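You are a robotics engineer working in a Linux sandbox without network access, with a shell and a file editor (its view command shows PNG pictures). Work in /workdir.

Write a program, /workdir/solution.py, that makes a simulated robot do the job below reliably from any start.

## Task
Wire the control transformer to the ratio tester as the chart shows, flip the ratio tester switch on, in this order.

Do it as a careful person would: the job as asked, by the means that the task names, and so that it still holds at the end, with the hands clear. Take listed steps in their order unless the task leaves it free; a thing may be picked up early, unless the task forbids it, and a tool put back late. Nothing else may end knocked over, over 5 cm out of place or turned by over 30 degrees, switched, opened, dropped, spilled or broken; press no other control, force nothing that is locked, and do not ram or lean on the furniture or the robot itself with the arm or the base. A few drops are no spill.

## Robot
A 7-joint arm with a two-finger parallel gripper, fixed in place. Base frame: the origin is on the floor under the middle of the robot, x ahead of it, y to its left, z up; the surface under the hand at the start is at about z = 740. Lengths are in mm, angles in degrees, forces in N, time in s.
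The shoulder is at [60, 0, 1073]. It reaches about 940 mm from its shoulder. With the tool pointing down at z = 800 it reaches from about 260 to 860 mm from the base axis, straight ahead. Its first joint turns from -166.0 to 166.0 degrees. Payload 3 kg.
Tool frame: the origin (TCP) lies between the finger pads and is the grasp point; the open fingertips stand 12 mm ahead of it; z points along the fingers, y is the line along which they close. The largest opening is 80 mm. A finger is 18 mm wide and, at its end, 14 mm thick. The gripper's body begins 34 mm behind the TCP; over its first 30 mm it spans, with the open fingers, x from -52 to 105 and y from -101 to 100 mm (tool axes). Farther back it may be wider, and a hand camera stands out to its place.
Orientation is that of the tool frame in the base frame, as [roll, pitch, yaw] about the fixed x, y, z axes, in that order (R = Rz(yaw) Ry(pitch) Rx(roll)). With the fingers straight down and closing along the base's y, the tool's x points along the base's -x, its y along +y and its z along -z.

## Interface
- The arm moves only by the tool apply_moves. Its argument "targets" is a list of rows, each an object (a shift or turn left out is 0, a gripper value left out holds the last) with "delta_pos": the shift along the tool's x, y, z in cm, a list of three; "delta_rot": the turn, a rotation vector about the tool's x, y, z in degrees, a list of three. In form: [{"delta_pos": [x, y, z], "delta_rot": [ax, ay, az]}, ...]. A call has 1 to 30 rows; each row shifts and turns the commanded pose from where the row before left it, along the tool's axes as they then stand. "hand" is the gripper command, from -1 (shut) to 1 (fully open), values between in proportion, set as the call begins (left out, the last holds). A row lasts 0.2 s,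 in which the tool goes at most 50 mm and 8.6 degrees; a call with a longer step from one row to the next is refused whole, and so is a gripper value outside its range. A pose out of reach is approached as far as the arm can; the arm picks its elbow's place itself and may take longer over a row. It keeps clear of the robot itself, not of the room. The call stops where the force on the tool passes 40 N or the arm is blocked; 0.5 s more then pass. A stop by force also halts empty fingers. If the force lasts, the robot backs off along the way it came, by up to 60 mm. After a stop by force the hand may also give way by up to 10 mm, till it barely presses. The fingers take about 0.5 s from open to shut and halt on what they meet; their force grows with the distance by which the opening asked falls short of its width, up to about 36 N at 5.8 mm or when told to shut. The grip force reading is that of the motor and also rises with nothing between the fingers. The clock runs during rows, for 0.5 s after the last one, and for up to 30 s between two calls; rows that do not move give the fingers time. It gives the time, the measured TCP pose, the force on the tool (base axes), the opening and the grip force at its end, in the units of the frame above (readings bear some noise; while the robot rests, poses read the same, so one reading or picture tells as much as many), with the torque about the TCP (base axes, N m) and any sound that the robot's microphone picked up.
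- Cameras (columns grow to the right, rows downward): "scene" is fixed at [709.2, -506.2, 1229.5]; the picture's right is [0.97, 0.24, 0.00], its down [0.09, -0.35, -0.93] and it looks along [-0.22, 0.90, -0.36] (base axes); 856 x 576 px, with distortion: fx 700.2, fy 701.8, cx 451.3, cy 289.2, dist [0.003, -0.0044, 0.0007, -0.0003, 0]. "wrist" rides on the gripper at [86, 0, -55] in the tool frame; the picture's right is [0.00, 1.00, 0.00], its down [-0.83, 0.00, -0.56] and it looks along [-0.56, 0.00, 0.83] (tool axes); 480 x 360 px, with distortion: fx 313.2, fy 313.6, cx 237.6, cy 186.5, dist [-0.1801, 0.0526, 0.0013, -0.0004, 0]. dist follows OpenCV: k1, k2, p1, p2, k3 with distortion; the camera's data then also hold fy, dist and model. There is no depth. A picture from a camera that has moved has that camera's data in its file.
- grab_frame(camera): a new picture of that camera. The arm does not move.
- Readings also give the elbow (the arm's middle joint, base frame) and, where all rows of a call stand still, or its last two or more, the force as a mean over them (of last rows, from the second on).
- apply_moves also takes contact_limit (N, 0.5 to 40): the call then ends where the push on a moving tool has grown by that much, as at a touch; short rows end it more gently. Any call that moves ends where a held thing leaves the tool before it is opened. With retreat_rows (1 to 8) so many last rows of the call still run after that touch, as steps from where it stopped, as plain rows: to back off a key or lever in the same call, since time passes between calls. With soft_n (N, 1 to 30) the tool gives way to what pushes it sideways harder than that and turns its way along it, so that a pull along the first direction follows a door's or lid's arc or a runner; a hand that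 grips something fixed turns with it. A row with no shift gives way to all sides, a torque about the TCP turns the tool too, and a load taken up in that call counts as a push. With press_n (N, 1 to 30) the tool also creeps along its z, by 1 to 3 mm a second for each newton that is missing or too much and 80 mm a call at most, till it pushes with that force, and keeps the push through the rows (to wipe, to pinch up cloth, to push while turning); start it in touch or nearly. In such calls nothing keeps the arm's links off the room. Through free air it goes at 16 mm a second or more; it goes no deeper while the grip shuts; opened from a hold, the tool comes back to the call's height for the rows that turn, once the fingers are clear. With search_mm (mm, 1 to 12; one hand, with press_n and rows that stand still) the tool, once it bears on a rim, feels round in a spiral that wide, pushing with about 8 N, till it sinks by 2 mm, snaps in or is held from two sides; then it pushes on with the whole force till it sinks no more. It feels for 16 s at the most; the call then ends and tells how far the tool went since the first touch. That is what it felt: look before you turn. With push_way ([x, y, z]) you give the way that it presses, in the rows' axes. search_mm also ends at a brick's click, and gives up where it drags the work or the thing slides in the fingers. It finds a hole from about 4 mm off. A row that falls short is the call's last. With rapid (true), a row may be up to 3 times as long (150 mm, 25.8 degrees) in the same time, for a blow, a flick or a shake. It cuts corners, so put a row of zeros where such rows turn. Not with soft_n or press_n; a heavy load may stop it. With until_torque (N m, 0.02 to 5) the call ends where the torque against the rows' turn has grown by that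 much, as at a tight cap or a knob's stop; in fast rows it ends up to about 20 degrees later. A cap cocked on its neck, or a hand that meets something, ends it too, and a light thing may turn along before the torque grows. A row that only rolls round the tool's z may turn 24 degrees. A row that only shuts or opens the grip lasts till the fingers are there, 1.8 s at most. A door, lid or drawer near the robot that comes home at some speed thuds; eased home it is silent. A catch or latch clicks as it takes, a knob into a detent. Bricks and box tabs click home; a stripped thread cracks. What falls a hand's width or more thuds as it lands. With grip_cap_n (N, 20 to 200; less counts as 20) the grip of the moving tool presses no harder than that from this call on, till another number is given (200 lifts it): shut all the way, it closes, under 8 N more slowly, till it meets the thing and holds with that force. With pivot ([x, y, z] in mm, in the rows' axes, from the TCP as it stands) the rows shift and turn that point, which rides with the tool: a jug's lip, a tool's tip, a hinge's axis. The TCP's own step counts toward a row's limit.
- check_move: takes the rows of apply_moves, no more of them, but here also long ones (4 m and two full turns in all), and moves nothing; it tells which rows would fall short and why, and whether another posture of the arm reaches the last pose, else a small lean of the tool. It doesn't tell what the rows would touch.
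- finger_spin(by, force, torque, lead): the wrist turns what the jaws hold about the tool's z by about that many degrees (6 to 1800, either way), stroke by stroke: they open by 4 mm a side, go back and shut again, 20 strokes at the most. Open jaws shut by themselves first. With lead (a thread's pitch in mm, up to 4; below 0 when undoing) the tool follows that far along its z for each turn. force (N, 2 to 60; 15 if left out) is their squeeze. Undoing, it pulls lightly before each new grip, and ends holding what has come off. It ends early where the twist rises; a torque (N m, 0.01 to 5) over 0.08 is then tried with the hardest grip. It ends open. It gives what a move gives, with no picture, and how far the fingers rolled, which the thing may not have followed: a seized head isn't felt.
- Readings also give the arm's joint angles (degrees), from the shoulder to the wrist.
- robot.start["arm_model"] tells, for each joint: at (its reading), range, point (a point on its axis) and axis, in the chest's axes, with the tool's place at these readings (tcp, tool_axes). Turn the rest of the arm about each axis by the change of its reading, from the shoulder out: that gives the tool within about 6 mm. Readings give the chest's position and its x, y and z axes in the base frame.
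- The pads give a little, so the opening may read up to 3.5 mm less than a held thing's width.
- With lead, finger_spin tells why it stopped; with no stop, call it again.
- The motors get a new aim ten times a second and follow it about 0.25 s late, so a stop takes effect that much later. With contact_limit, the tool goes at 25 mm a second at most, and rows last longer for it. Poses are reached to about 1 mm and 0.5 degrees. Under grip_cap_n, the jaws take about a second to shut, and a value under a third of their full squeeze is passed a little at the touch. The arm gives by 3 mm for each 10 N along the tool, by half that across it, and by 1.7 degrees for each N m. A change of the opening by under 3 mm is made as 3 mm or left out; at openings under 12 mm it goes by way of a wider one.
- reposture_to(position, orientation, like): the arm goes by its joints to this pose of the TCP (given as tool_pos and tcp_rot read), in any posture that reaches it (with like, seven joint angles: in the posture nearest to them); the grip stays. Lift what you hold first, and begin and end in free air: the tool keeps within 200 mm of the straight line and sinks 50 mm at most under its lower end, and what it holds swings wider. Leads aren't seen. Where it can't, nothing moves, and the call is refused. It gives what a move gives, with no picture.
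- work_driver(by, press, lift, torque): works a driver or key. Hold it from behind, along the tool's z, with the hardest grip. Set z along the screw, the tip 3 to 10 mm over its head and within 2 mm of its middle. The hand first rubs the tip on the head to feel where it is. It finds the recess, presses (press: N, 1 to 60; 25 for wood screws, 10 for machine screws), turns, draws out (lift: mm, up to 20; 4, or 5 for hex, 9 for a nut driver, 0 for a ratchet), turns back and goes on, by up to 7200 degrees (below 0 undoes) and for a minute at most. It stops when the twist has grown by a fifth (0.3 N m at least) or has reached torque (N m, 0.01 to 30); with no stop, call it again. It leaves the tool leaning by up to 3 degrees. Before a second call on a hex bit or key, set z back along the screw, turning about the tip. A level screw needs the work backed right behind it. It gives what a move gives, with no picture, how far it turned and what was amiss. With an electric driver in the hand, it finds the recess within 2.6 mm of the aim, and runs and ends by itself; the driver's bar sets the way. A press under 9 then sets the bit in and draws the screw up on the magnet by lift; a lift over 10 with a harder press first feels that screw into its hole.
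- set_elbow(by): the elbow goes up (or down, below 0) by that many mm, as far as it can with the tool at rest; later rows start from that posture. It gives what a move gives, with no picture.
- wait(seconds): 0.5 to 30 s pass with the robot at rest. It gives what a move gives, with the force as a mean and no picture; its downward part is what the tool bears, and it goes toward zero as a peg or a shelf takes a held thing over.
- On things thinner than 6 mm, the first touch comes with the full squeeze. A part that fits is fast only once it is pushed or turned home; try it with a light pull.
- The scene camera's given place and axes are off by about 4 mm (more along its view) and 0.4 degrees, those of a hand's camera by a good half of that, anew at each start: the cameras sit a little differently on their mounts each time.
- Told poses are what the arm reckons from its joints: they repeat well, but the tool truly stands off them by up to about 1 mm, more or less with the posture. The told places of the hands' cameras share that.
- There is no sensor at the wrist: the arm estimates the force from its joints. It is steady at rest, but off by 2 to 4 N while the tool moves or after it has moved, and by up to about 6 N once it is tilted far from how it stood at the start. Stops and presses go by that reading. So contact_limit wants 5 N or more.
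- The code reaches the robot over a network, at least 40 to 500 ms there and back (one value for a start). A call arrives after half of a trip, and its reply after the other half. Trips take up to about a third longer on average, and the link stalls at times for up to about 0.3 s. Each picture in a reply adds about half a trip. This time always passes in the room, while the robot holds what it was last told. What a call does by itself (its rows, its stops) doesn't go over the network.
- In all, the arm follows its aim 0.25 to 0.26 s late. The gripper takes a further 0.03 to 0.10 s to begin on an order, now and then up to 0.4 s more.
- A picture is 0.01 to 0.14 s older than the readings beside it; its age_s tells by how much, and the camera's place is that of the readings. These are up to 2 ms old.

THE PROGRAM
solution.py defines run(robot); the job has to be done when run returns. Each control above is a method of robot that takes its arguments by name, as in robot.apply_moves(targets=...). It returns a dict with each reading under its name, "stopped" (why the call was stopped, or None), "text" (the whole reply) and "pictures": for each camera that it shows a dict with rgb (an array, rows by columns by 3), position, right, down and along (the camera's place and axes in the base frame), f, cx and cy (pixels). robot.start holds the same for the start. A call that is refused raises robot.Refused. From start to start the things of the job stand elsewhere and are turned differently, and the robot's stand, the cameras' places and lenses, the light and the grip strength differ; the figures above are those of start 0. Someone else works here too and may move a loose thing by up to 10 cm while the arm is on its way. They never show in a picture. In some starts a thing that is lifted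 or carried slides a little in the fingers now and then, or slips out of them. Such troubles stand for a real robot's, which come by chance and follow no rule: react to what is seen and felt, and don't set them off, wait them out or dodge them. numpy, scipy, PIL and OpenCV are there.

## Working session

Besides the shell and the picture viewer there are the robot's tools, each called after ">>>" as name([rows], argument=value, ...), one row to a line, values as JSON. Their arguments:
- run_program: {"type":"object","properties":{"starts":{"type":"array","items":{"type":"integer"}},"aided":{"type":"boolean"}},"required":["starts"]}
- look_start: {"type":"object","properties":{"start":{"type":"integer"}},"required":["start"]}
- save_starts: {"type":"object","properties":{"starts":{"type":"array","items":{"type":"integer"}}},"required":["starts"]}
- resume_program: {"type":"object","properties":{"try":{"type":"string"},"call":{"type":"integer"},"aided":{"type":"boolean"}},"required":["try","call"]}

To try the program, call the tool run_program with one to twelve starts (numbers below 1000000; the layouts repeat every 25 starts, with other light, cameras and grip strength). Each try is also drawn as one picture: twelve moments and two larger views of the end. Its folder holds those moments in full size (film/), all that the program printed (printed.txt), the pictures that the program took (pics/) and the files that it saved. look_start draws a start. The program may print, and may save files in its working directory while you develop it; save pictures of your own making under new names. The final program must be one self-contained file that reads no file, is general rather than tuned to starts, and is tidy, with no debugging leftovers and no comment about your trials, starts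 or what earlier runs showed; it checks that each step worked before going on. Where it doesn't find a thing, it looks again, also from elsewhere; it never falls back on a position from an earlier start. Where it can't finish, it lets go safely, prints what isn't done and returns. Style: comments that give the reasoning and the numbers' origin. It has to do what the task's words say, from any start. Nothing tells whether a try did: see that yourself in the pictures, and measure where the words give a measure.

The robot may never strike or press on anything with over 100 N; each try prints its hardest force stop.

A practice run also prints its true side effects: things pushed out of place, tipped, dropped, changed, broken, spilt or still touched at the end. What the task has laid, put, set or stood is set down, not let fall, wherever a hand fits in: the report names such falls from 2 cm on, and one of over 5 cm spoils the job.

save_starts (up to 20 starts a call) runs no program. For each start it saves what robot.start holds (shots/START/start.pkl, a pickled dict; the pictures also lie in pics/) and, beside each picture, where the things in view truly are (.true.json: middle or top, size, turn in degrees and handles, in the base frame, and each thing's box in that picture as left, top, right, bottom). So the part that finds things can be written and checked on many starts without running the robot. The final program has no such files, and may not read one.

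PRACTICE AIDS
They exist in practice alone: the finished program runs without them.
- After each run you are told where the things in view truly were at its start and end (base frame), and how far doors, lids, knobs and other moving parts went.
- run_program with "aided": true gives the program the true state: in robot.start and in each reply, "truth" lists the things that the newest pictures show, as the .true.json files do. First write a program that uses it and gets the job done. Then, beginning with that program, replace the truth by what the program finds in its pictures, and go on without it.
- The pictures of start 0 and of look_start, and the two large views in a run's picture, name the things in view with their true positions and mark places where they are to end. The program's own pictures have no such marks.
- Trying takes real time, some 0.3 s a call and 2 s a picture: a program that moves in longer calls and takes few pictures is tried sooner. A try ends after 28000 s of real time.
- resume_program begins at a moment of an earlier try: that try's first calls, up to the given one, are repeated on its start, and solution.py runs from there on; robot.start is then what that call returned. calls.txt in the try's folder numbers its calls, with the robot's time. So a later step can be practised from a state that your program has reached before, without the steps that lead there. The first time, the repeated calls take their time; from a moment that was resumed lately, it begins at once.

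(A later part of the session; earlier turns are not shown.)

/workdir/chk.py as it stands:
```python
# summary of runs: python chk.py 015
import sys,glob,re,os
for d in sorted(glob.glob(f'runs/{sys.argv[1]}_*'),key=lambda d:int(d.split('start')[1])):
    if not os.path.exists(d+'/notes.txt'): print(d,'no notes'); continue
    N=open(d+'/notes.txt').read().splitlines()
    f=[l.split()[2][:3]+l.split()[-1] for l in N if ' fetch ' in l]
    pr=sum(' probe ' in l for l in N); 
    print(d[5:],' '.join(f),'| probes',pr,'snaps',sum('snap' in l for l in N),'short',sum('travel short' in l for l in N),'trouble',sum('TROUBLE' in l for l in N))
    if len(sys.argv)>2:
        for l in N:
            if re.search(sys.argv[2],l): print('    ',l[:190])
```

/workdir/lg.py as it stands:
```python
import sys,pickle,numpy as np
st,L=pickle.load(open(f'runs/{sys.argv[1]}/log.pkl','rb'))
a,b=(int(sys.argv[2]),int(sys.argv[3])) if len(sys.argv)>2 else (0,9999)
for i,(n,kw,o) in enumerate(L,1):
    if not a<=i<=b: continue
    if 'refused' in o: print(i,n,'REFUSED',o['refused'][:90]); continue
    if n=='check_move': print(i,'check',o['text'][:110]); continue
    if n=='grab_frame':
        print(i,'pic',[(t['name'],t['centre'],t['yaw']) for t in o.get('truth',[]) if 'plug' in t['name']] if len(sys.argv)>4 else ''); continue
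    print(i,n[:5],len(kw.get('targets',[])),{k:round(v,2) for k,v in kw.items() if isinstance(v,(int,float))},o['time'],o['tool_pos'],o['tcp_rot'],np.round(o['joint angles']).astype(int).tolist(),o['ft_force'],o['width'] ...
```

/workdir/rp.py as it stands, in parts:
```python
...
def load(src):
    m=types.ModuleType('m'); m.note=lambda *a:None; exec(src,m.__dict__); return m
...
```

View /workdir/v/p.png

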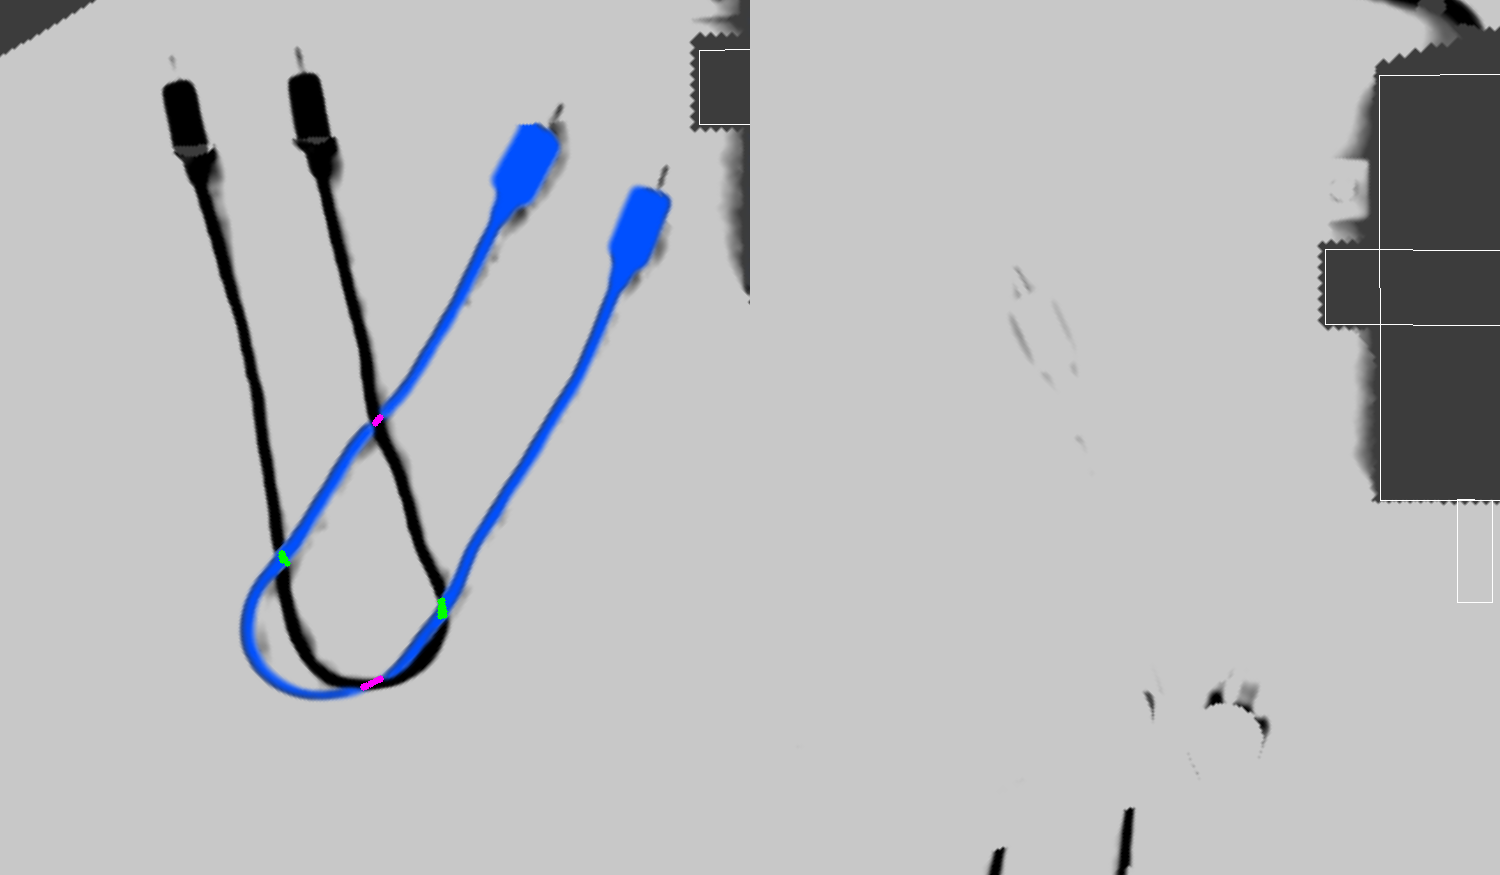

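>>> run_program(starts=[53,57,98,99,94,96,58,52])

```text
start 53: the program ran to its end; ended at 706 s after 407 calls; force stops 0; side effects: none; picture: runs/020_start53/film.png
truly, at the start (base frame, mm): red test lead middle [383.0, -224.0, 742.0]; red plug middle [517.0, -190.0, 746.0], turned -86.0 degrees; red plug middle [520.0, -240.0, 746.0], turned -86.0 degrees; black test lead middle [558.0, 402.0, 744.0]; black plug middle [677.0, 467.0, 746.0], turned -74.0 degrees; black plug middle [697.0, 420.0, 746.0], turned -73.0 degrees; yellow test lead middle [502.0, -294.0, 742.0]; yellow plug middle [643.0, -310.0, 746.0], turned -118.0 degrees; yellow plug middle [619.0, -354.0, 746.0], turned -118.0 degrees; blue test lead middle [452.0, 372.0, 742.0]; blue plug middle [586.0, 404.0, 746.0], turned -87.0 degrees; blue plug middle [589.0, 354.0, 746.0], turned -85.0 degrees; ratio tester switch middle [630.0, 170.0, 862.0], turned to -25.0 degrees (shut -25.0, open 25.0); control transformer middle [652.0, -51.0, 802.0], turned -97.0 degrees
truly, at the end (base frame, mm): red test lead middle [479.0, 160.0, 769.0]; red plug middle [574.0, 34.0, 790.0], turned -98.0 degrees; red plug middle [577.0, 285.0, 790.0], turned -90.0 degrees; black test lead middle [491.0, 125.0, 770.0]; black plug middle [577.0, 245.0, 790.0], turned -90.0 degrees; black plug middle [570.0, 0.0, 790.0], turned 82.0 degrees; yellow test lead middle [468.0, 48.0, 772.0]; yellow plug middle [555.0, -113.0, 790.0], turned -98.0 degrees; yellow plug middle [575.0, 205.0, 790.0], turned -90.0 degrees; blue test lead middle [483.0, 47.0, 775.0]; blue plug middle [576.0, 165.0, 790.0], turned -89.0 degrees; blue plug middle [564.0, -45.0, 790.0], turned -98.0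 degrees; ratio tester switch middle [650.0, 170.0, 862.0], turned to 25.0 degrees (shut -25.0, open 25.0); control transformer middle [652.0, -51.0, 802.0], turned -97.0 degrees
truly, parts that move: ratio tester switch turns from -25 (shut) to 25 (open) degrees: -25 at the start, -25 to 25 on the way, 25 at the end
Done: all four leads are connected and the tester is switched on.
[407|706s] end

start 57: the program ran to its end; ended at 660 s after 423 calls; force stops 0; side effects: none; picture: runs/020_start57/film.png
truly, at the start (base frame, mm): red test lead middle [705.0, 57.0, 744.0]; red plug middle [708.0, 198.0, 747.0], turned -12.0 degrees; red plug middle [757.0, 183.0, 747.0], turned -11.0 degrees; black test lead middle [63.0, 582.0, 742.0]; black plug middle [114.0, 710.0, 746.0], turned -32.0 degrees; black plug middle [157.0, 683.0, 746.0], turned -32.0 degrees; yellow test lead middle [734.0, 97.0, 743.0]; yellow plug middle [838.0, 188.0, 746.0], turned -60.0 degrees; yellow plug middle [863.0, 145.0, 746.0], turned -57.0 degrees; blue test lead middle [221.0, 473.0, 742.0]; blue plug middle [303.0, 584.0, 746.0], turned -47.0 degrees; blue plug middle [337.0, 548.0, 746.0], turned -47.0 degrees; ratio tester switch middle [502.0, 531.0, 862.0], turned to -25.0 degrees (shut -25.0, open 25.0); control transformer middle [595.0, 365.0, 802.0], turned -74.0 degrees
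truly, at the end (base frame, mm): red test lead middle [354.0, 409.0, 774.0]; red plug middle [489.0, 411.0, 790.0], turned -74.0 degrees; red plug middle [383.0, 574.0, 790.0], turned -45.0 degrees; black test lead middle [357.0, 413.0, 763.0]; black plug middle [498.0, 379.0, 790.0], turned -75.0 degrees; black plug middle [411.0, 545.0, 790.0], turned -45.0 degrees; yellow test lead middle [400.0, 356.0, 773.0]; yellow plug middle [529.0, 269.0, 790.0], turned -75.0 degrees; yellow plug middle [440.0, 517.0, 790.0], turned -45.0 degrees; blue test lead middle [378.0, 351.0, 760.0]; blue plug middle [468.0, 489.0, 790.0], turned -45.0 degrees; blue plug middle [510.0, 335.0, 790.0], turned -74.0 degrees; ratio tester switch middle [516.0, 544.0, 862.0], turned to 25.0 degrees (shut -25.0, open 25.0); control transformer middle [595.0, 365.0, 802.0], turned -74.0 degrees
truly, parts that move: ratio tester switch turns from -25 (shut) to 25 (open) degrees: -25 at the start, -25 to 25 on the way, 25 at the end
Done: all four leads are connected and the tester is switched on.
[423|660s] end

start 98: the program ran to its end; ended at 1292 s after 774 calls; force stops 0; side effects: none; picture: runs/020_start98/film.png
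truly, at the start (base frame, mm): red test lead middle [482.0, 147.0, 742.0]; red plug middle [589.0, 234.0, 746.0], turned -61.0 degrees; red plug middle [613.0, 190.0, 746.0], turned -61.0 degrees; black test lead middle [165.0, 655.0, 744.0]; black plug middle [220.0, 786.0, 746.0], turned -33.0 degrees; black plug middle [257.0, 753.0, 746.0], turned -34.0 degrees; yellow test lead middle [778.0, 77.0, 742.0]; yellow plug middle [847.0, 197.0, 746.0], turned -40.0 degrees; yellow plug middle [885.0, 164.0, 746.0], turned -40.0 degrees; blue test lead middle [182.0, 616.0, 744.0]; blue plug middle [306.0, 676.0, 746.0], turned -74.0 degrees; blue plug middle [319.0, 627.0, 746.0], turned -67.0 degrees; ratio tester switch middle [467.0, 495.0, 862.0], turned to -25.0 degrees (shut -25.0, open 25.0)
truly, at the end (base frame, mm): red test lead middle [343.0, 409.0, 770.0]; red plug middle [521.0, 382.0, 790.0], turned -44.0 degrees; red plug middle [347.0, 538.0, 790.0], turned -45.0 degrees; black test lead middle [443.0, 373.0, 771.0]; black plug middle [546.0, 359.0, 790.0], turned -44.0 degrees; black plug middle [376.0, 509.0, 790.0], turned -43.0 degrees; yellow test lead middle [464.0, 323.0, 769.0]; yellow plug middle [404.0, 481.0, 790.0], turned -44.0 degrees; blue test lead middle [462.0, 342.0, 772.0]; blue plug middle [433.0, 454.0, 790.0], turned -45.0 degrees; blue plug middle [579.0, 328.0, 790.0], turned -44.0 degrees; ratio tester switch middle [480.0, 509.0, 862.0], turned to 25.0 degrees (shut -25.0, open 25.0); control transformer middle [636.0, 396.0, 802.0], turned -44.0 degrees
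truly, parts that move: ratio tester switch turns from -25 (shut) to 25 (open) degrees: -25 at the start, -25 to 25 on the way, 25 at the end
Trying again: the hand was stopped (stopped in row 5: the force on the tool changed by as much as was asked; the commanded pose now lies on the row's line, as far along as the tool got).
Trying again: the hand was stopped (stopped in row 5: the force on the tool changed by as much as was asked; the commanded pose now lies on the row's line, as far along as the tool got).
Trying again: a cable hangs on the fingers.
Trying again: a cable hangs on the fingers.
Trying again: a cable hangs on the fingers.
Trying again: the fingers did not get hold of the black lead (29.7).
Trying again: the hand was stopped (stopped in row 4: the force on the tool changed by as much as was asked; the commanded pose now lies on the row's line, as far along as the tool got).
Trying again: there is no free place for the black plug.
Trying again: the fingers did not get hold of the black lead (17.8).
Trying again: the fingers did not get hold of the blue lead (16.5).
Done: all four leads are connected and the tester is switched on.
[774|1292s] end

start 99: the program ran to its end; ended at 793 s after 496 calls; force stops 0; side effects: none; picture: runs/020_start99/film.png
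truly, at the start (base frame, mm): red test lead middle [598.0, 198.0, 742.0]; red plug middle [730.0, 239.0, 746.0], turned -83.0 degrees; red plug middle [736.0, 189.0, 746.0], turned -83.0 degrees; black test lead middle [184.0, 549.0, 742.0]; black plug middle [272.0, 655.0, 746.0], turned -50.0 degrees; black plug middle [304.0, 617.0, 746.0], turned -50.0 degrees; yellow test lead middle [779.0, 121.0, 742.0]; yellow plug middle [906.0, 175.0, 746.0], turned -78.0 degrees; yellow plug middle [917.0, 126.0, 746.0], turned -78.0 degrees; blue test lead middle [315.0, 729.0, 742.0]; blue plug middle [428.0, 802.0, 746.0], turned -65.0 degrees; blue plug middle [450.0, 757.0, 746.0], turned -65.0 degrees; ratio tester switch middle [573.0, 531.0, 862.0], turned to -25.0 degrees (shut -25.0, open 25.0)
truly, at the end (base frame, mm): red test lead middle [412.0, 439.0, 771.0]; red plug middle [454.0, 574.0, 790.0], turned -45.0 degrees; red plug middle [545.0, 391.0, 790.0], turned -58.0 degrees; black test lead middle [431.0, 400.0, 770.0]; black plug middle [563.0, 362.0, 790.0], turned -58.0 degrees; black plug middle [482.0, 546.0, 790.0], turned -45.0 degrees; yellow test lead middle [480.0, 330.0, 767.0]; yellow plug middle [623.0, 266.0, 790.0], turned -58.0 degrees; yellow plug middle [509.0, 517.0, 790.0], turned 135.0 degrees; blue test lead middle [473.0, 349.0, 764.0]; blue plug middle [587.0, 323.0, 790.0], turned -58.0 degrees; blue plug middle [539.0, 489.0, 790.0], turned -45.0 degrees; ratio tester switch middle [586.0, 544.0, 862.0], turned to 25.0 degrees (shut -25.0, open 25.0); control transformer middle [659.0, 375.0, 802.0], turned -58.0 degrees
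truly, parts that move: ratio tester switch turns from -25 (shut) to 25 (open) degrees: -25 at the start, -25 to 25 on the way, 25 at the end
Trying again: the hand was stopped (short of its aim).
Trying again: the black lead can't be reached.
Done: all four leads are connected and the tester is switched on.
[496|792s] end

start 94: the program ran to its end; ended at 739 s after 367 calls; force stops 0; side effects: none; picture: runs/020_start94/film.png
truly, at the start (base frame, mm): red test lead middle [768.0, 169.0, 742.0]; red plug middle [797.0, 305.0, 746.0], turned -23.0 degrees; red plug middle [843.0, 284.0, 746.0], turned -23.0 degrees; black test lead middle [176.0, 698.0, 742.0]; black plug middle [259.0, 808.0, 746.0], turned -48.0 degrees; black plug middle [293.0, 771.0, 746.0], turned -48.0 degrees; yellow test lead middle [768.0, 32.0, 742.0]; yellow plug middle [866.0, 134.0, 746.0], turned -48.0 degrees; yellow plug middle [874.0, 105.0, 746.0], turned -56.0 degrees; blue test lead middle [204.0, 560.0, 742.0]; blue plug middle [271.0, 681.0, 746.0], turned -39.0 degrees; blue plug middle [310.0, 649.0, 746.0], turned -39.0 degrees; ratio tester switch middle [502.0, 531.0, 862.0], turned to -25.0 degrees (shut -25.0, open 25.0); control transformer middle [633.0, 364.0, 802.0], turned -52.0 degrees
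truly, at the end (base frame, mm): red test lead middle [375.0, 410.0, 766.0]; red plug middle [518.0, 368.0, 790.0], turned -53.0 degrees; red plug middle [382.0, 573.0, 790.0], turned -45.0 degrees; black test lead middle [401.0, 388.0, 764.0]; black plug middle [539.0, 341.0, 790.0], turned -53.0 degrees; black plug middle [411.0, 545.0, 790.0], turned -44.0 degrees; yellow test lead middle [465.0, 338.0, 779.0]; yellow plug middle [439.0, 516.0, 790.0], turned 79.0 degrees; yellow plug middle [609.0, 251.0, 790.0], turned -53.0 degrees; blue test lead middle [437.0, 339.0, 764.0]; blue plug middle [567.0, 304.0, 790.0], turned -52.0 degrees; blue plug middle [468.0, 489.0, 790.0], turned -45.0 degrees; ratio tester switch middle [516.0, 544.0, 862.0], turned to 25.0 degrees (shut -25.0, open 25.0); control transformer middle [633.0, 364.0, 802.0], turned -52.0 degrees
truly, parts that move: ratio tester switch turns from -25 (shut) to 25 (open) degrees: -25 at the start, -25 to 25 on the way, 25 at the end
Done: all four leads are connected and the tester is switched on.
[367|738s] end

start 96: the program ran to its end; ended at 768 s after 384 calls; force stops 0; side effects: none; picture: runs/020_start96/film.png
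truly, at the start (base frame, mm): red test lead middle [751.0, 101.0, 746.0]; red plug middle [757.0, 237.0, 746.0], turned -13.0 degrees; red plug middle [806.0, 226.0, 746.0], turned -13.0 degrees; black test lead middle [-50.0, 605.0, 742.0]; black plug middle [71.0, 672.0, 746.0], turned -72.0 degrees; black plug middle [87.0, 624.0, 746.0], turned -72.0 degrees; yellow test lead middle [587.0, 61.0, 742.0]; yellow plug middle [718.0, 104.0, 746.0], turned -82.0 degrees; yellow plug middle [724.0, 54.0, 746.0], turned -82.0 degrees; blue test lead middle [204.0, 560.0, 742.0]; blue plug middle [227.0, 696.0, 746.0], turned -20.0 degrees; ratio tester switch middle [431.0, 460.0, 862.0], turned to -25.0 degrees (shut -25.0, open 25.0)
truly, at the end (base frame, mm): red test lead middle [316.0, 339.0, 780.0]; red plug middle [458.0, 359.0, 790.0], turned -57.0 degrees; red plug middle [312.0, 503.0, 790.0], turned -45.0 degrees; black test lead middle [327.0, 333.0, 764.0]; black plug middle [477.0, 331.0, 790.0], turned -57.0 degrees; black plug middle [341.0, 475.0, 790.0], turned -45.0 degrees; yellow test lead middle [380.0, 278.0, 774.0]; yellow plug middle [539.0, 236.0, 790.0], turned -57.0 degrees; yellow plug middle [369.0, 447.0, 790.0], turned -45.0 degrees; blue test lead middle [358.0, 309.0, 763.0]; blue plug middle [502.0, 292.0, 790.0], turned -57.0 degrees; blue plug middle [397.0, 419.0, 790.0], turned -45.0 degrees; ratio tester switch middle [445.0, 474.0, 862.0], turned to 25.0 degrees (shut -25.0, open 25.0); control transformer middle [572.0, 346.0, 802.0], turned -56.0 degrees
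truly, parts that move: ratio tester switch turns from -25 (shut) to 25 (open) degrees: -25 at the start, -25 to 25 on the way, 25 at the end
Done: all four leads are connected and the tester is switched on.
[384|768s] end

start 58: the program ran to its end; ended at 868 s after 504 calls; force stops 0; side effects: none; picture: runs/020_start58/film.png
truly, at the start (base frame, mm): red test lead middle [546.0, 152.0, 742.0]; red plug middle [574.0, 287.0, 746.0], turned -22.0 degrees; red plug middle [621.0, 268.0, 746.0], turned -22.0 degrees; black test lead middle [220.0, 699.0, 742.0]; black plug middle [269.0, 829.0, 746.0], turned -31.0 degrees; black plug middle [312.0, 803.0, 746.0], turned -31.0 degrees; yellow test lead middle [747.0, 164.0, 742.0]; yellow plug middle [818.0, 282.0, 746.0], turned -41.0 degrees; yellow plug middle [856.0, 249.0, 746.0], turned -41.0 degrees; blue test lead middle [337.0, 614.0, 742.0]; blue plug middle [362.0, 744.0, 746.0], turned -11.0 degrees; blue plug middle [411.0, 735.0, 746.0], turned -11.0 degrees; ratio tester switch middle [502.0, 531.0, 862.0], turned to -25.0 degrees (shut -25.0, open 25.0)
truly, at the end (base frame, mm): red test lead middle [423.0, 437.0, 765.0]; red plug middle [582.0, 443.0, 790.0], turned -46.0 degrees; red plug middle [383.0, 573.0, 790.0], turned -45.0 degrees; black test lead middle [447.0, 415.0, 771.0]; black plug middle [606.0, 419.0, 790.0], turned -46.0 degrees; black plug middle [412.0, 545.0, 790.0], turned -44.0 degrees; yellow test lead middle [506.0, 360.0, 774.0]; yellow plug middle [686.0, 338.0, 790.0], turned -46.0 degrees; yellow plug middle [439.0, 517.0, 790.0], turned -45.0 degrees; blue test lead middle [471.0, 389.0, 779.0]; blue plug middle [467.0,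 488.0, 790.0], turned -45.0 degrees; blue plug middle [639.0, 387.0, 789.0], turned -45.0 degrees; ratio tester switch middle [516.0, 544.0, 862.0], turned to 25.0 degrees (shut -25.0, open 25.0); control transformer middle [697.0, 453.0, 802.0], turned -45.0 degrees
truly, parts that move: ratio tester switch turns from -25 (shut) to 25 (open) degrees: -25 at the start, -25 to 25 on the way, 25 at the end
Trying again: the fingers did not get hold of the blue lead (18.1).
Trying again: the fingers did not get hold of the blue lead (0.0).
Trying again: there is no free place for the blue plug.
Done: all four leads are connected and the tester is switched on.
[504|868s] end

start 52: the program ran to its end; ended at 781 s after 475 calls; force stops 0; side effects: none; picture: runs/020_start52/film.png
truly, at the start (base frame, mm): red test lead middle [556.0, 115.0, 742.0]; red plug middle [608.0, 243.0, 746.0], turned -33.0 degrees; red plug middle [650.0, 216.0, 746.0], turned -33.0 degrees; black test lead middle [175.0, 669.0, 742.0]; black plug middle [243.0, 738.0, 746.0], turned -9.0 degrees; black plug middle [292.0, 730.0, 746.0], turned -9.0 degrees; yellow test lead middle [579.0, -86.0, 742.0]; yellow plug middle [588.0, 52.0, 746.0], turned -14.0 degrees; yellow plug middle [637.0, 39.0, 746.0], turned -14.0 degrees; blue test lead middle [121.0, 520.0, 742.0]; blue plug middle [174.0, 647.0, 746.0], turned -33.0 degrees; blue plug middle [216.0, 620.0, 746.0], turned -33.0 degrees; ratio tester switch middle [396.0, 495.0, 862.0], turned to -25.0 degrees (shut -25.0, open 25.0)
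truly, at the end (base frame, mm): red test lead middle [280.0, 372.0, 774.0]; red plug middle [433.0, 368.0, 790.0], turned -43.0 degrees; red plug middle [276.0, 538.0, 790.0], turned -45.0 degrees; black test lead middle [321.0, 372.0, 775.0]; black plug middle [305.0, 510.0, 790.0], turned -44.0 degrees; black plug middle [458.0, 345.0, 790.0], turned -43.0 degrees; yellow test lead middle [369.0, 307.0, 776.0]; yellow plug middle [542.0, 268.0, 790.0], turned -43.0 degrees; yellow plug middle [334.0, 482.0, 790.0], turned -45.0 degrees; blue test lead middle [351.0, 309.0, 764.0]; blue plug middle [492.0, 314.0, 790.0], turned -43.0 degrees; blue plug middle [362.0, 454.0, 790.0], turned -45.0 degrees; ratio tester switch middle [410.0, 509.0, 862.0], turned to 25.0 degrees (shut -25.0, open 25.0); control transformer middle [547.0, 384.0, 802.0], turned -43.0 degrees
truly, parts that move: ratio tester switch turns from -25 (shut) to 25 (open) degrees: -25 at the start, -25 to 25 on the way, 25 at the end
Trying again: a move was refused: row 1 steps farther than a row can; nothing moved.
Trying again: a move was refused: row 1 steps farther than a row can; nothing moved.
Trying again: a move was refused: row 1 steps farther than a row can; nothing moved.
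Trying again: a move was refused: row 1 steps farther than a row can; nothing moved.
Trying again: a move was refused: row 1 steps farther than a row can; nothing moved.
Trying again: a move was refused: row 1 steps farther than a row can; nothing moved.
Trying again: a move was refused: row 1 steps farther than a row can; nothing moved.
Trying again: a move was refused: row 1 steps farther than a row can; nothing moved.
Trying again: a move was refused: row 1 steps farther than a row can; nothing moved.
Trying again: a move was refused: row 1 steps farther than a row can; nothing moved.
Done: all four leads are connected and the tester is switched on.
[475|781s] end
```

```bash
cd /workdir && cp -r src src_020 && python chk.py 020 'TROUBLE|short|straight|caught|unconf' | cut -c1-260
```

```text
020_start52 blu0 blu1 blu0 bla0 bla1 bla0 red0 red1 red0 yel0 yel0 | probes 8 snaps 8 short 1 trouble 10
     [72|102s] straightened 600 -45 [77.6, 13.7, 4.3, 113.2, -1.1, 53.2, -134.4]
     [223|367s] straightened 600 -45 [7.5, 13.8, 3.1, 112.9, -1.0, 53.5, -134.4]
     [242|392s] straightened 600 -45 [18.3, 13.6, 2.5, 113.2, -0.6, 53.1, -134.4]
     [270|444s] straightened 600 -45 [7.4, 13.8, 3.3, 112.9, -0.9, 53.5, -134.4]
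     [351|591s] TROUBLE a move was refused: row 1 steps farther than a row can; nothing moved send<<genexpr><try_move<straighten [564  13 993] [  96   67 -100  142   91   64  119] [2.2, -0.2, 1.7
     [353|592s] TROUBLE a move was refused: row 1 steps farther than a row can; nothing moved send<<genexpr><try_move<let_go [565  13 993] [  96   67 -100  142   90   64  119] [1.4, -0.8, 1.8]
     [355|593s] TROUBLE a move was refused: row 1 steps farther than a row can; nothing moved send<<genexpr><try_move<let_go [565  13 993] [  96   67 -100  142   90   64  119] [1.5, -0.9, 1.9]
     [357|594s] TROUBLE a move was refused: row 1 steps farther than a row can; nothing moved send<<genexpr><try_move<let_go [565  13 993] [  96   67 -100  142   90   64  119] [1.4, -1.0, 1.8]
     [359|595s] TROUBLE a move was refused: row 1 steps farther than a row can; nothing moved send<<genexpr><try_move<let_go [565  13 993] [  96   67 -100  142   90   64  119] [1.6, -1.1, 2.0]
     [361|596s] TROUBLE a move was refused: row 1 steps farther than a row can; nothing moved send<<genexpr><try_move<let_go [565  13 993] [  96   67 -100  142   90   64  119] [1.5, -0.9, 1.8]
     [363|597s] TROUBLE a move was refused: row 1 steps farther than a row can; nothing moved send<<genexpr><try_move<let_go [565  13 993] [  96   67 -100  142   90   64  119] [1.4, -1.1, 1.8]
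     [365|598s] TROUBLE a move was refused: row 1 steps farther than a row can; nothing moved send<<genexpr><try_move<let_go [565  13 993] [  96   67 -100  142   90   64  119] [1.5, -1.1, 1.8]
     [367|598s] TROUBLE a move was refused: row 1 steps farther than a row can; nothing moved send<<genexpr><try_move<let_go [565  13 993] [  96   67 -100  142   90   64  119] [1.5, -0.7, 1.8]
     [369|600s] TROUBLE a move was refused: row 1 steps farther than a row can; nothing moved send<<genexpr><try_move<let_go [565  13 993] [  96   67 -100  142   90   64  119] [1.5, -0.9, 1.9]
     [372|602s] travel short P([458.9 287.1 970. ] h228 t0 r0) [98.5, 74.5, -101.5, 143.8, 92.5, 70.1, 118.9]
     [375|611s] straightened 600 -45 [5.1, 13.6, -1.9, 113.1, 0.7, 53.1, -135.7]
     [399|644s] straightened 600 -45 [-1.1, 13.7, 2.8, 113.0, -0.9, 53.4, -134.1]
     [426|689s] straightened 600 -45 [7.3, 13.8, 3.4, 112.9, -1.2, 53.4, -134.3]
020_start53 bla0 bla1 bla0 blu0 blu1 blu0 red0 red0 yel0 yel0 | probes 8 snaps 8 short 0 trouble 0
     [59|92s] straightened 600 -45 [27.0, 13.6, 1.9, 113.1, -0.6, 53.3, -134.4]
     [158|261s] straightened 600 -45 [16.7, 13.5, 1.6, 113.3, -0.6, 53.0, -134.3]
     [177|291s] straightened 600 -45 [33.1, 13.8, 3.1, 112.8, -0.6, 53.5, -134.8]
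     [205|345s] straightened 600 -45 [39.1, 14.0, 1.2, 112.6, -0.5, 53.6, -134.7]
     [250|421s] straightened 600 -45 [-27.2, 13.6, 2.3, 113.1, -0.6, 53.4, -134.5]
     [291|489s] straightened 600 -45 [-26.3, 13.6, -0.7, 113.1, 0.2, 53.2, -135.1]
     [335|563s] straightened 600 -45 [-30.2, 13.7, 2.3, 113.1, -0.7, 53.2, -134.4]
020_start57 blu1 blu0 blu0 bla0 bla0 red0 red0 yel1 yel0 yel1 yel0 | probes 8 snaps 8 short 0 trouble 0
     [238|355s] straightened 600 -45 [35.8, 13.6, 2.2, 113.1, -0.6, 53.1, -134.6]
     [317|488s] straightened 600 -45 [18.5, 13.8, 3.3, 112.8, -1.0, 53.7, -134.4]
     [357|542s] straightened 600 -45 [22.3, 13.7, 1.4, 113.0, -0.6, 53.4, -134.4]
020_start58 red0 red0 blu1 blu0 blu2 blu2 blu1 bla0 bla0 yel0 yel0 blu1 blu0 | probes 10 snaps 8 short 0 trouble 3
     [104|156s] straightened 600 -45 [54.7, 13.5, 3.1, 113.3, -1.1, 52.9, -134.5]
     [182|295s] TROUBLE the fingers did not get hold of the blue lead (18.1) grasp<pull_out<fetch<connect [374 485 757] [ 49  36   6 118 -10  24  21] [0.0, 1.7, 2.7]
     [212|348s] TROUBLE the fingers did not get hold of the blue lead (0.0) grasp<pull_out<fetch<connect [357 470 756] [ 57  34   0 123   0  22  16] [-1.7, 1.3, 2.4]
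     [254|405s] TROUBLE there is no free place for the blue plug lay_down<shift_plug<fetch<connect [385 706 760] [ 78  78 -26  39  13  69 107] [-1.6, -1.7, 5.7]
     [465|788s] straightened 600 -45 [73.1, 13.8, 2.4, 112.8, -0.8, 53.6, -134.5]
020_start94 blu0 blu0 bla0 bla0 red0 red0 yel1 yel0 yel0 | probes 8 snaps 8 short 0 trouble 0
     [169|332s] straightened 600 -45 [32.3, 13.6, 3.2, 113.2, -1.2, 53.0, -134.1]
     [218|426s] straightened 600 -45 [29.3, 13.8, 1.9, 112.9, -0.6, 53.4, -134.8]
     [322|633s] straightened 600 -45 [28.9, 13.6, 2.2, 113.0, -0.7, 53.4, -134.6]
020_start96 blu0 blu0 bla0 bla0 red0 red0 yel2 yel0 yel0 | probes 9 snaps 8 short 0 trouble 0
     [56|107s] straightened 600 -45 [80.7, 13.7, 3.6, 113.0, -1.3, 53.5, -134.1]
     [175|346s] straightened 600 -45 [36.3, 13.8, 2.2, 112.9, -0.6, 53.4, -134.6]
     [201|381s] straightened 600 -45 [14.7, 13.8, 1.4, 113.0, -0.5, 53.4, -134.7]
     [231|454s] straightened 600 -45 [6.8, 13.7, 1.8, 113.0, -0.8, 53.4, -134.3]
     [311|621s] straightened 600 -45 [-0.2, 13.7, 3.2, 113.1, -0.8, 53.2, -134.5]
020_start98 red0 red0 yel0 yel0 blu0 blu2 blu2 bla1 bla1 bla1 bla0 bla2 bla2 bla0 blu1 blu1 blu0 blu0 | probes 8 snaps 8 short 2 trouble 10
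     [69|86s] straightened 600 -45 [17.4, 13.6, 2.5, 113.1, -0.8, 53.2, -134.7]
     [232|358s] TROUBLE the hand was stopped (stopped in row 5: the force on the tool changed by as much as was asked; the commanded pose now lies on the row's line, as far along as the tool got)
     [238|373s] caught on rising [6.5, 8.1, -4.9]
     [244|391s] travel short P([547.2 300.9 970. ] h227 t0 r0) [-35.8, 30.1, 72.5, 119.0, -35.3, 56.5, 9.5]
     [247|398s] straightened 600 -45 [29.2, 13.7, 2.5, 113.0, -0.7, 53.4, -134.4]
     [272|437s] TROUBLE the hand was stopped (stopped in row 5: the force on the tool changed by as much as was asked; the commanded pose now lies on the row's line, as far along as the tool got)
     [278|460s] caught on rising [6.4, 8.6, -3.5]
     [283|470s] caught on rising [5.3, 6.4, -5.6]
     [288|483s] caught on rising [-0.5, 9.4, -7.6]
     [288|483s] TROUBLE a cable hangs on the fingers let_go<put_away<work<run [312 380 875] [134  15 -71 152   5  12  44] [-0.5, 9.4, -7.6]
     [294|507s] caught on rising [2.7, 9.0, -5.1]
     [299|519s] caught on rising [0.9, 7.6, -5.2]
     [304|533s] caught on rising [-1.3, 8.8, -4.8]
     [304|533s] TROUBLE a cable hangs on the fingers let_go<put_away<work<run [349 364 853] [110  15 -53 151   7   8  39] [-1.3, 8.8, -4.8]
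     [310|556s] caught on rising [-2.0, 10.1, -4.6]
     [315|568s] caught on rising [-0.3, 9.4, -4.1]
     [320|582s] caught on rising [-3.1, 8.2, -6.1]
     [320|582s] TROUBLE a cable hangs on the fingers let_go<put_away<work<run [368 365 850] [ 99  16 -44 149   7   7  36] [-3.1, 8.2, -6.1]
     [352|630s] TROUBLE the fingers did not get hold of the black lead (29.7) grasp<shift_plug<fetch<connect [244 524 768] [  76   37  -13  133  -35  -22 -152] [0.0, -1.8, 1.8]
     [379|677s] unconfirmed blue [316.2 500.2  64. ]
     [392|693s] straightened 600 -45 [61.1, 13.7, 2.4, 113.2, -0.9, 53.1, -134.3]
     [395|695s] unconfirmed blue [316.8 500.5  64. ]
     [403|710s] TROUBLE the hand was stopped (stopped in row 4: the force on the tool changed by as much as was asked; the commanded pose now lies on the row's line, as far along as the tool got)
     [446|763s] TROUBLE there is no free place for the black plug lay_down<shift_plug<fetch<connect [224 514 759] [118  46 -46 122  78  46  51] [-0.9, -0.1, 0.5]
     [539|910s] straightened 600 -45 [59.7, 13.6, 1.0, 113.2, -0.5, 53.2, -134.7]
     [547|917s] TROUBLE the fingers did not get hold of the black lead (17.8) grasp<pull_out<fetch<connect [335 368 758] [ 57  25  -3 142   6  12 -61] [-0.7, -0.3, 4.2]
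     [574|962s] straightened 600 -45 [58.2, 13.6, 2.4, 113.2, -1.0, 53.2, -134.5]
     [632|1064s] straightened 600 -45 [56.4, 13.6, 2.8, 113.1, -1.1, 53.3, -134.1]
     [646|1080s] straightened 600 -45 [51.0, 13.8, 2.4, 112.9, -0.8, 53.5, -134.5]
     [707|1179s] TROUBLE the fingers did not get hold of the blue lead (16.5) grasp<take<fetch<connect [309 331 756] [  60   24  -10  141 -122   11  -24] [-0.7, -0.1, 1.3]
     [755|1259s] travel short P([547.  302.7 970. ] h226 t0 r0) [48.0, 35.7, -21.5, 93.2, -163.0, -32.5, -2.2]
     [760|1268s] straightened 600 -45 [32.0, 13.7, 0.0, 113.0, 0.0, 53.3, -135.2]
020_start99 blu2 blu0 blu0 red0 red1 red0 yel0 yel0 bla0 bla0 | probes 8 snaps 8 short 2 trouble 2
     [35|48s] TROUBLE the hand was stopped (short of its aim) move<pull_out<fetch<connect [274 671 766] [  87   50  -15   95    0   26 -127] [0.6, -5.6, 19.9]
     [339|543s] travel short P([ 902.6   22.1 1030. ] h-4 t30 r0) [-14.2, 47.5, 24.8, 67.1, -29.4, 40.8, -160.2]
     [342|548s] straightened 600 -45 [-0.9, 13.9, 2.7, 112.7, -0.9, 53.6, -134.5]
     [344|551s] TROUBLE the black lead can't be reached pull_out<fetch<connect<work [ 901   21 1030] [  -4   44    8   69  -13   37 -166] [0.1, 1.4, -0.8]
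     [383|604s] travel short P([ 901.5  237.6 1030. ] h11 t30 r0) [3.3, 56.8, 25.4, 51.1, -29.8, 46.9, -163.3]
     [386|611s] straightened 600 -45 [15.0, 13.6, 0.9, 113.2, -0.2, 53.1, -134.7]
```

```bash
cd /workdir && python lg.py 020_start52 338 352 | cut -c1-230; python - <<'E'
import pickle
st,L=pickle.load(open('/workdir/runs/020_start52/log.pkl','rb'))
for i in (349,350): print(L[i-1][2]['text'][:700]); print()
print(L[350][1]['targets'][:2])
E
sed -n '/^\[2[01][0-9]|/,/^\[352/p' runs/020_start98/notes.txt | grep -v 'push\|probe' | cut -c1-200 | head -40
```

```text
338 check every row is in reach
339 apply 8 {'hand': 1.0} 568.9 [602.6, 100.3, 1030.0] [-179.9, -30.0, 5.1] [0, -5, 10, 143, -7, 12, -168] [-2.0, -1.7, 0.2] 80.1  
340 pic 
341 check every row is in reach
342 check every row is in reach
343 check every row is in reach
344 check every row is in reach
345 apply 9 {'hand': 1.0} 575.3 [568.1, 12.8, 889.3] [179.9, -30.1, 61.5] [89, -66, -102, 138, -66, 36, -209] [-0.8, 0.0, 0.9] 80.1  
346 pic 
347 apply 1 {} 576.7 [568.3, 12.8, 889.8] [179.9, -29.9, 61.3] [89, -66, -102, 138, -66, 36, -208] [-0.8, 0.1, 0.8] 80.1  
348 apply 30 {} 583.3 [568.8, 13.5, 949.4] [180.0, -30.1, -146.5] [131, -34, -117, 110, -37, 89, -3] [-2.0, 1.3, 1.6] 80.1  
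349 apply 22 {} 588.3 [568.5, 12.9, 992.5] [-179.8, -30.2, 61.1] [108, 10, -113, 138, 54, 46, 75] [-1.6, -2.5, -2.8] 80.1  
350 apply 30 {} 590.9 [564.9, 13.1, 993.1] [-179.6, -25.8, 7.4] [97, 68, -101, 143, 91, 65, 119] [2.2, -0.2, 1.7] 80.1  
351 apply_moves REFUSED row 1 steps farther than a row can; nothing moved
352 apply 1 {'hand': 1.0} 591.9 [565.2, 13.1, 993.6] [-179.6, -25.7, 7.5] [97, 68, -101, 143, 91, 65, 119] [1.4, -0.8, 1.8] 80.1  
time: 588.3
tool_pos: [568.5, 12.9, 992.5]
tcp_rot: [-179.8, -30.2, 61.1]
ft_force: [-1.6, -2.5, -2.8]
ft_torque: [0.35, -0.25, -0.03]
width: 80.1
finger_force: 0.0
joint angles: [108.0, 9.5, -113.1, 138.1, 54.3, 46.5, 75.1]
elbow: [126.0, 43.1, 1390.1]
joints allow a turn about the tool's z of: [50.0, -280.0]
chest position: [0.1, 0.1, 1072.9]
chest axes: [[1.0, 0.0, 0.0], [0.0, 1.0, 0.0], [0.0, 0.0, 1.0]]

time: 590.9
tool_pos: [564.9, 13.1, 993.1]
tcp_rot: [-179.6, -25.8, 7.4]
ft_force: [2.2, -0.2, 1.7]
ft_torque: [-0.01, 0.48, 0.16]
width: 80.1
finger_force: 0.0
joint angles: [96.6, 67.8, -100.8, 142.8, 91.1, 64.9, 119.1]
elbow: [107.0, 293.9, 1206.0]
out of reach, approached as far as the arm can: row 9 (row 9: joint 7 at its end (1 is at the shoulder); short by 1.0 mm and 7.0 degrees)
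joints allow a turn about the tool's z of: [0.0, -330.0]
chest position: [0.1, 0.1, 1072.9]
chest axes: [[1.0, 0.0, 0.0001], [0.0, 1.0, 0.0], [-0.0001, 0.0, 1.0]]

[{'delta_pos': [0.12075978933539706, 0.35558913511384127, 0.06566856748663776], 'delta_rot': [-14.131344382278526, -1.1474752962425172, 43.13011930285972]}, {'delta_pos': [0.04759806454972214, 0.023323611254475924, 0.015177413868961261], 'delta_rot': [-1.4305213792012912, -0.5718380921533875, 6.768796042634697]}]
[220|334s] ranks {'black': (0, 0, 1, 1, 484), 'blue': (0, 0, 1, 0, 275)}
[223|339s] fetch blue [327.  599.5  85. ] 0.97 2
[227|339s] pull P([313.8 502.5 755. ] h590 t-25 r0) P([190.9 416.5 755. ] h566 t-25 r0) [269.1 475.4  41.9]
[230|351s] down [ 1.  -0.2  0.1] [0.1, 0.5, 0.3]
[231|352s] pinched cable 1.50
[232|358s] TROUBLE the hand was stopped (stopped in row 5: the force on the tool changed by as much as was asked; the commanded pose now lies on the row's line, as far along as the tool got) move<carr
[238|373s] caught on rising [6.5, 8.1, -4.9]
[244|391s] travel short P([547.2 300.9 970. ] h227 t0 r0) [-35.8, 30.1, 72.5, 119.0, -35.3, 56.5, 9.5]
[247|398s] straightened 600 -45 [29.2, 13.7, 2.5, 113.0, -0.7, 53.4, -134.4]
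[261|416s] ranks {'black': (0, 0, 1, 1, 409), 'blue': (0, 0, 1, 0, -96)}
[264|420s] fetch blue [332.5 524.8  78. ] 0.98 2
[267|420s] pull P([316.1 465.  754.2] h588 t-15 r0) P([165.1 367.  754.2] h564 t-15 r0) [216.9 401.   33.6]
[270|430s] down [ 0.1 -0.8  0.6] [-0.2, 0.2, 1.4]
[271|431s] pinched cable 2.20
[272|437s] TROUBLE the hand was stopped (stopped in row 5: the force on the tool changed by as much as was asked; the commanded pose now lies on the row's line, as far along as the tool got) move<carr
[278|460s] caught on rising [6.4, 8.6, -3.5]
[283|470s] caught on rising [5.3, 6.4, -5.6]
[288|483s] caught on rising [-0.5, 9.4, -7.6]
[288|483s] TROUBLE a cable hangs on the fingers let_go<put_away<work<run [312 380 875] [134  15 -71 152   5  12  44] [-0.5, 9.4, -7.6]
[294|507s] caught on rising [2.7, 9.0, -5.1]
[299|519s] caught on rising [0.9, 7.6, -5.2]
[304|533s] caught on rising [-1.3, 8.8, -4.8]
[304|533s] TROUBLE a cable hangs on the fingers let_go<put_away<work<run [349 364 853] [110  15 -53 151   7   8  39] [-1.3, 8.8, -4.8]
[310|556s] caught on rising [-2.0, 10.1, -4.6]
[315|568s] caught on rising [-0.3, 9.4, -4.1]
[320|582s] caught on rising [-3.1, 8.2, -6.1]
[320|582s] TROUBLE a cable hangs on the fingers let_go<put_away<work<run [368 365 850] [ 99  16 -44 149   7   7  36] [-3.1, 8.2, -6.1]
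[340|621s] ranks {'black': (0, 0, 0, 1, 1000), 'blue': (0, 0, 1, 0, -112)}
[348|625s] fetch black [244.5 525.   92. ] 0.75 1
[352|630s] down [ 0.2 -0.5  8.3] [0.0, -1.8, 1.8]
```

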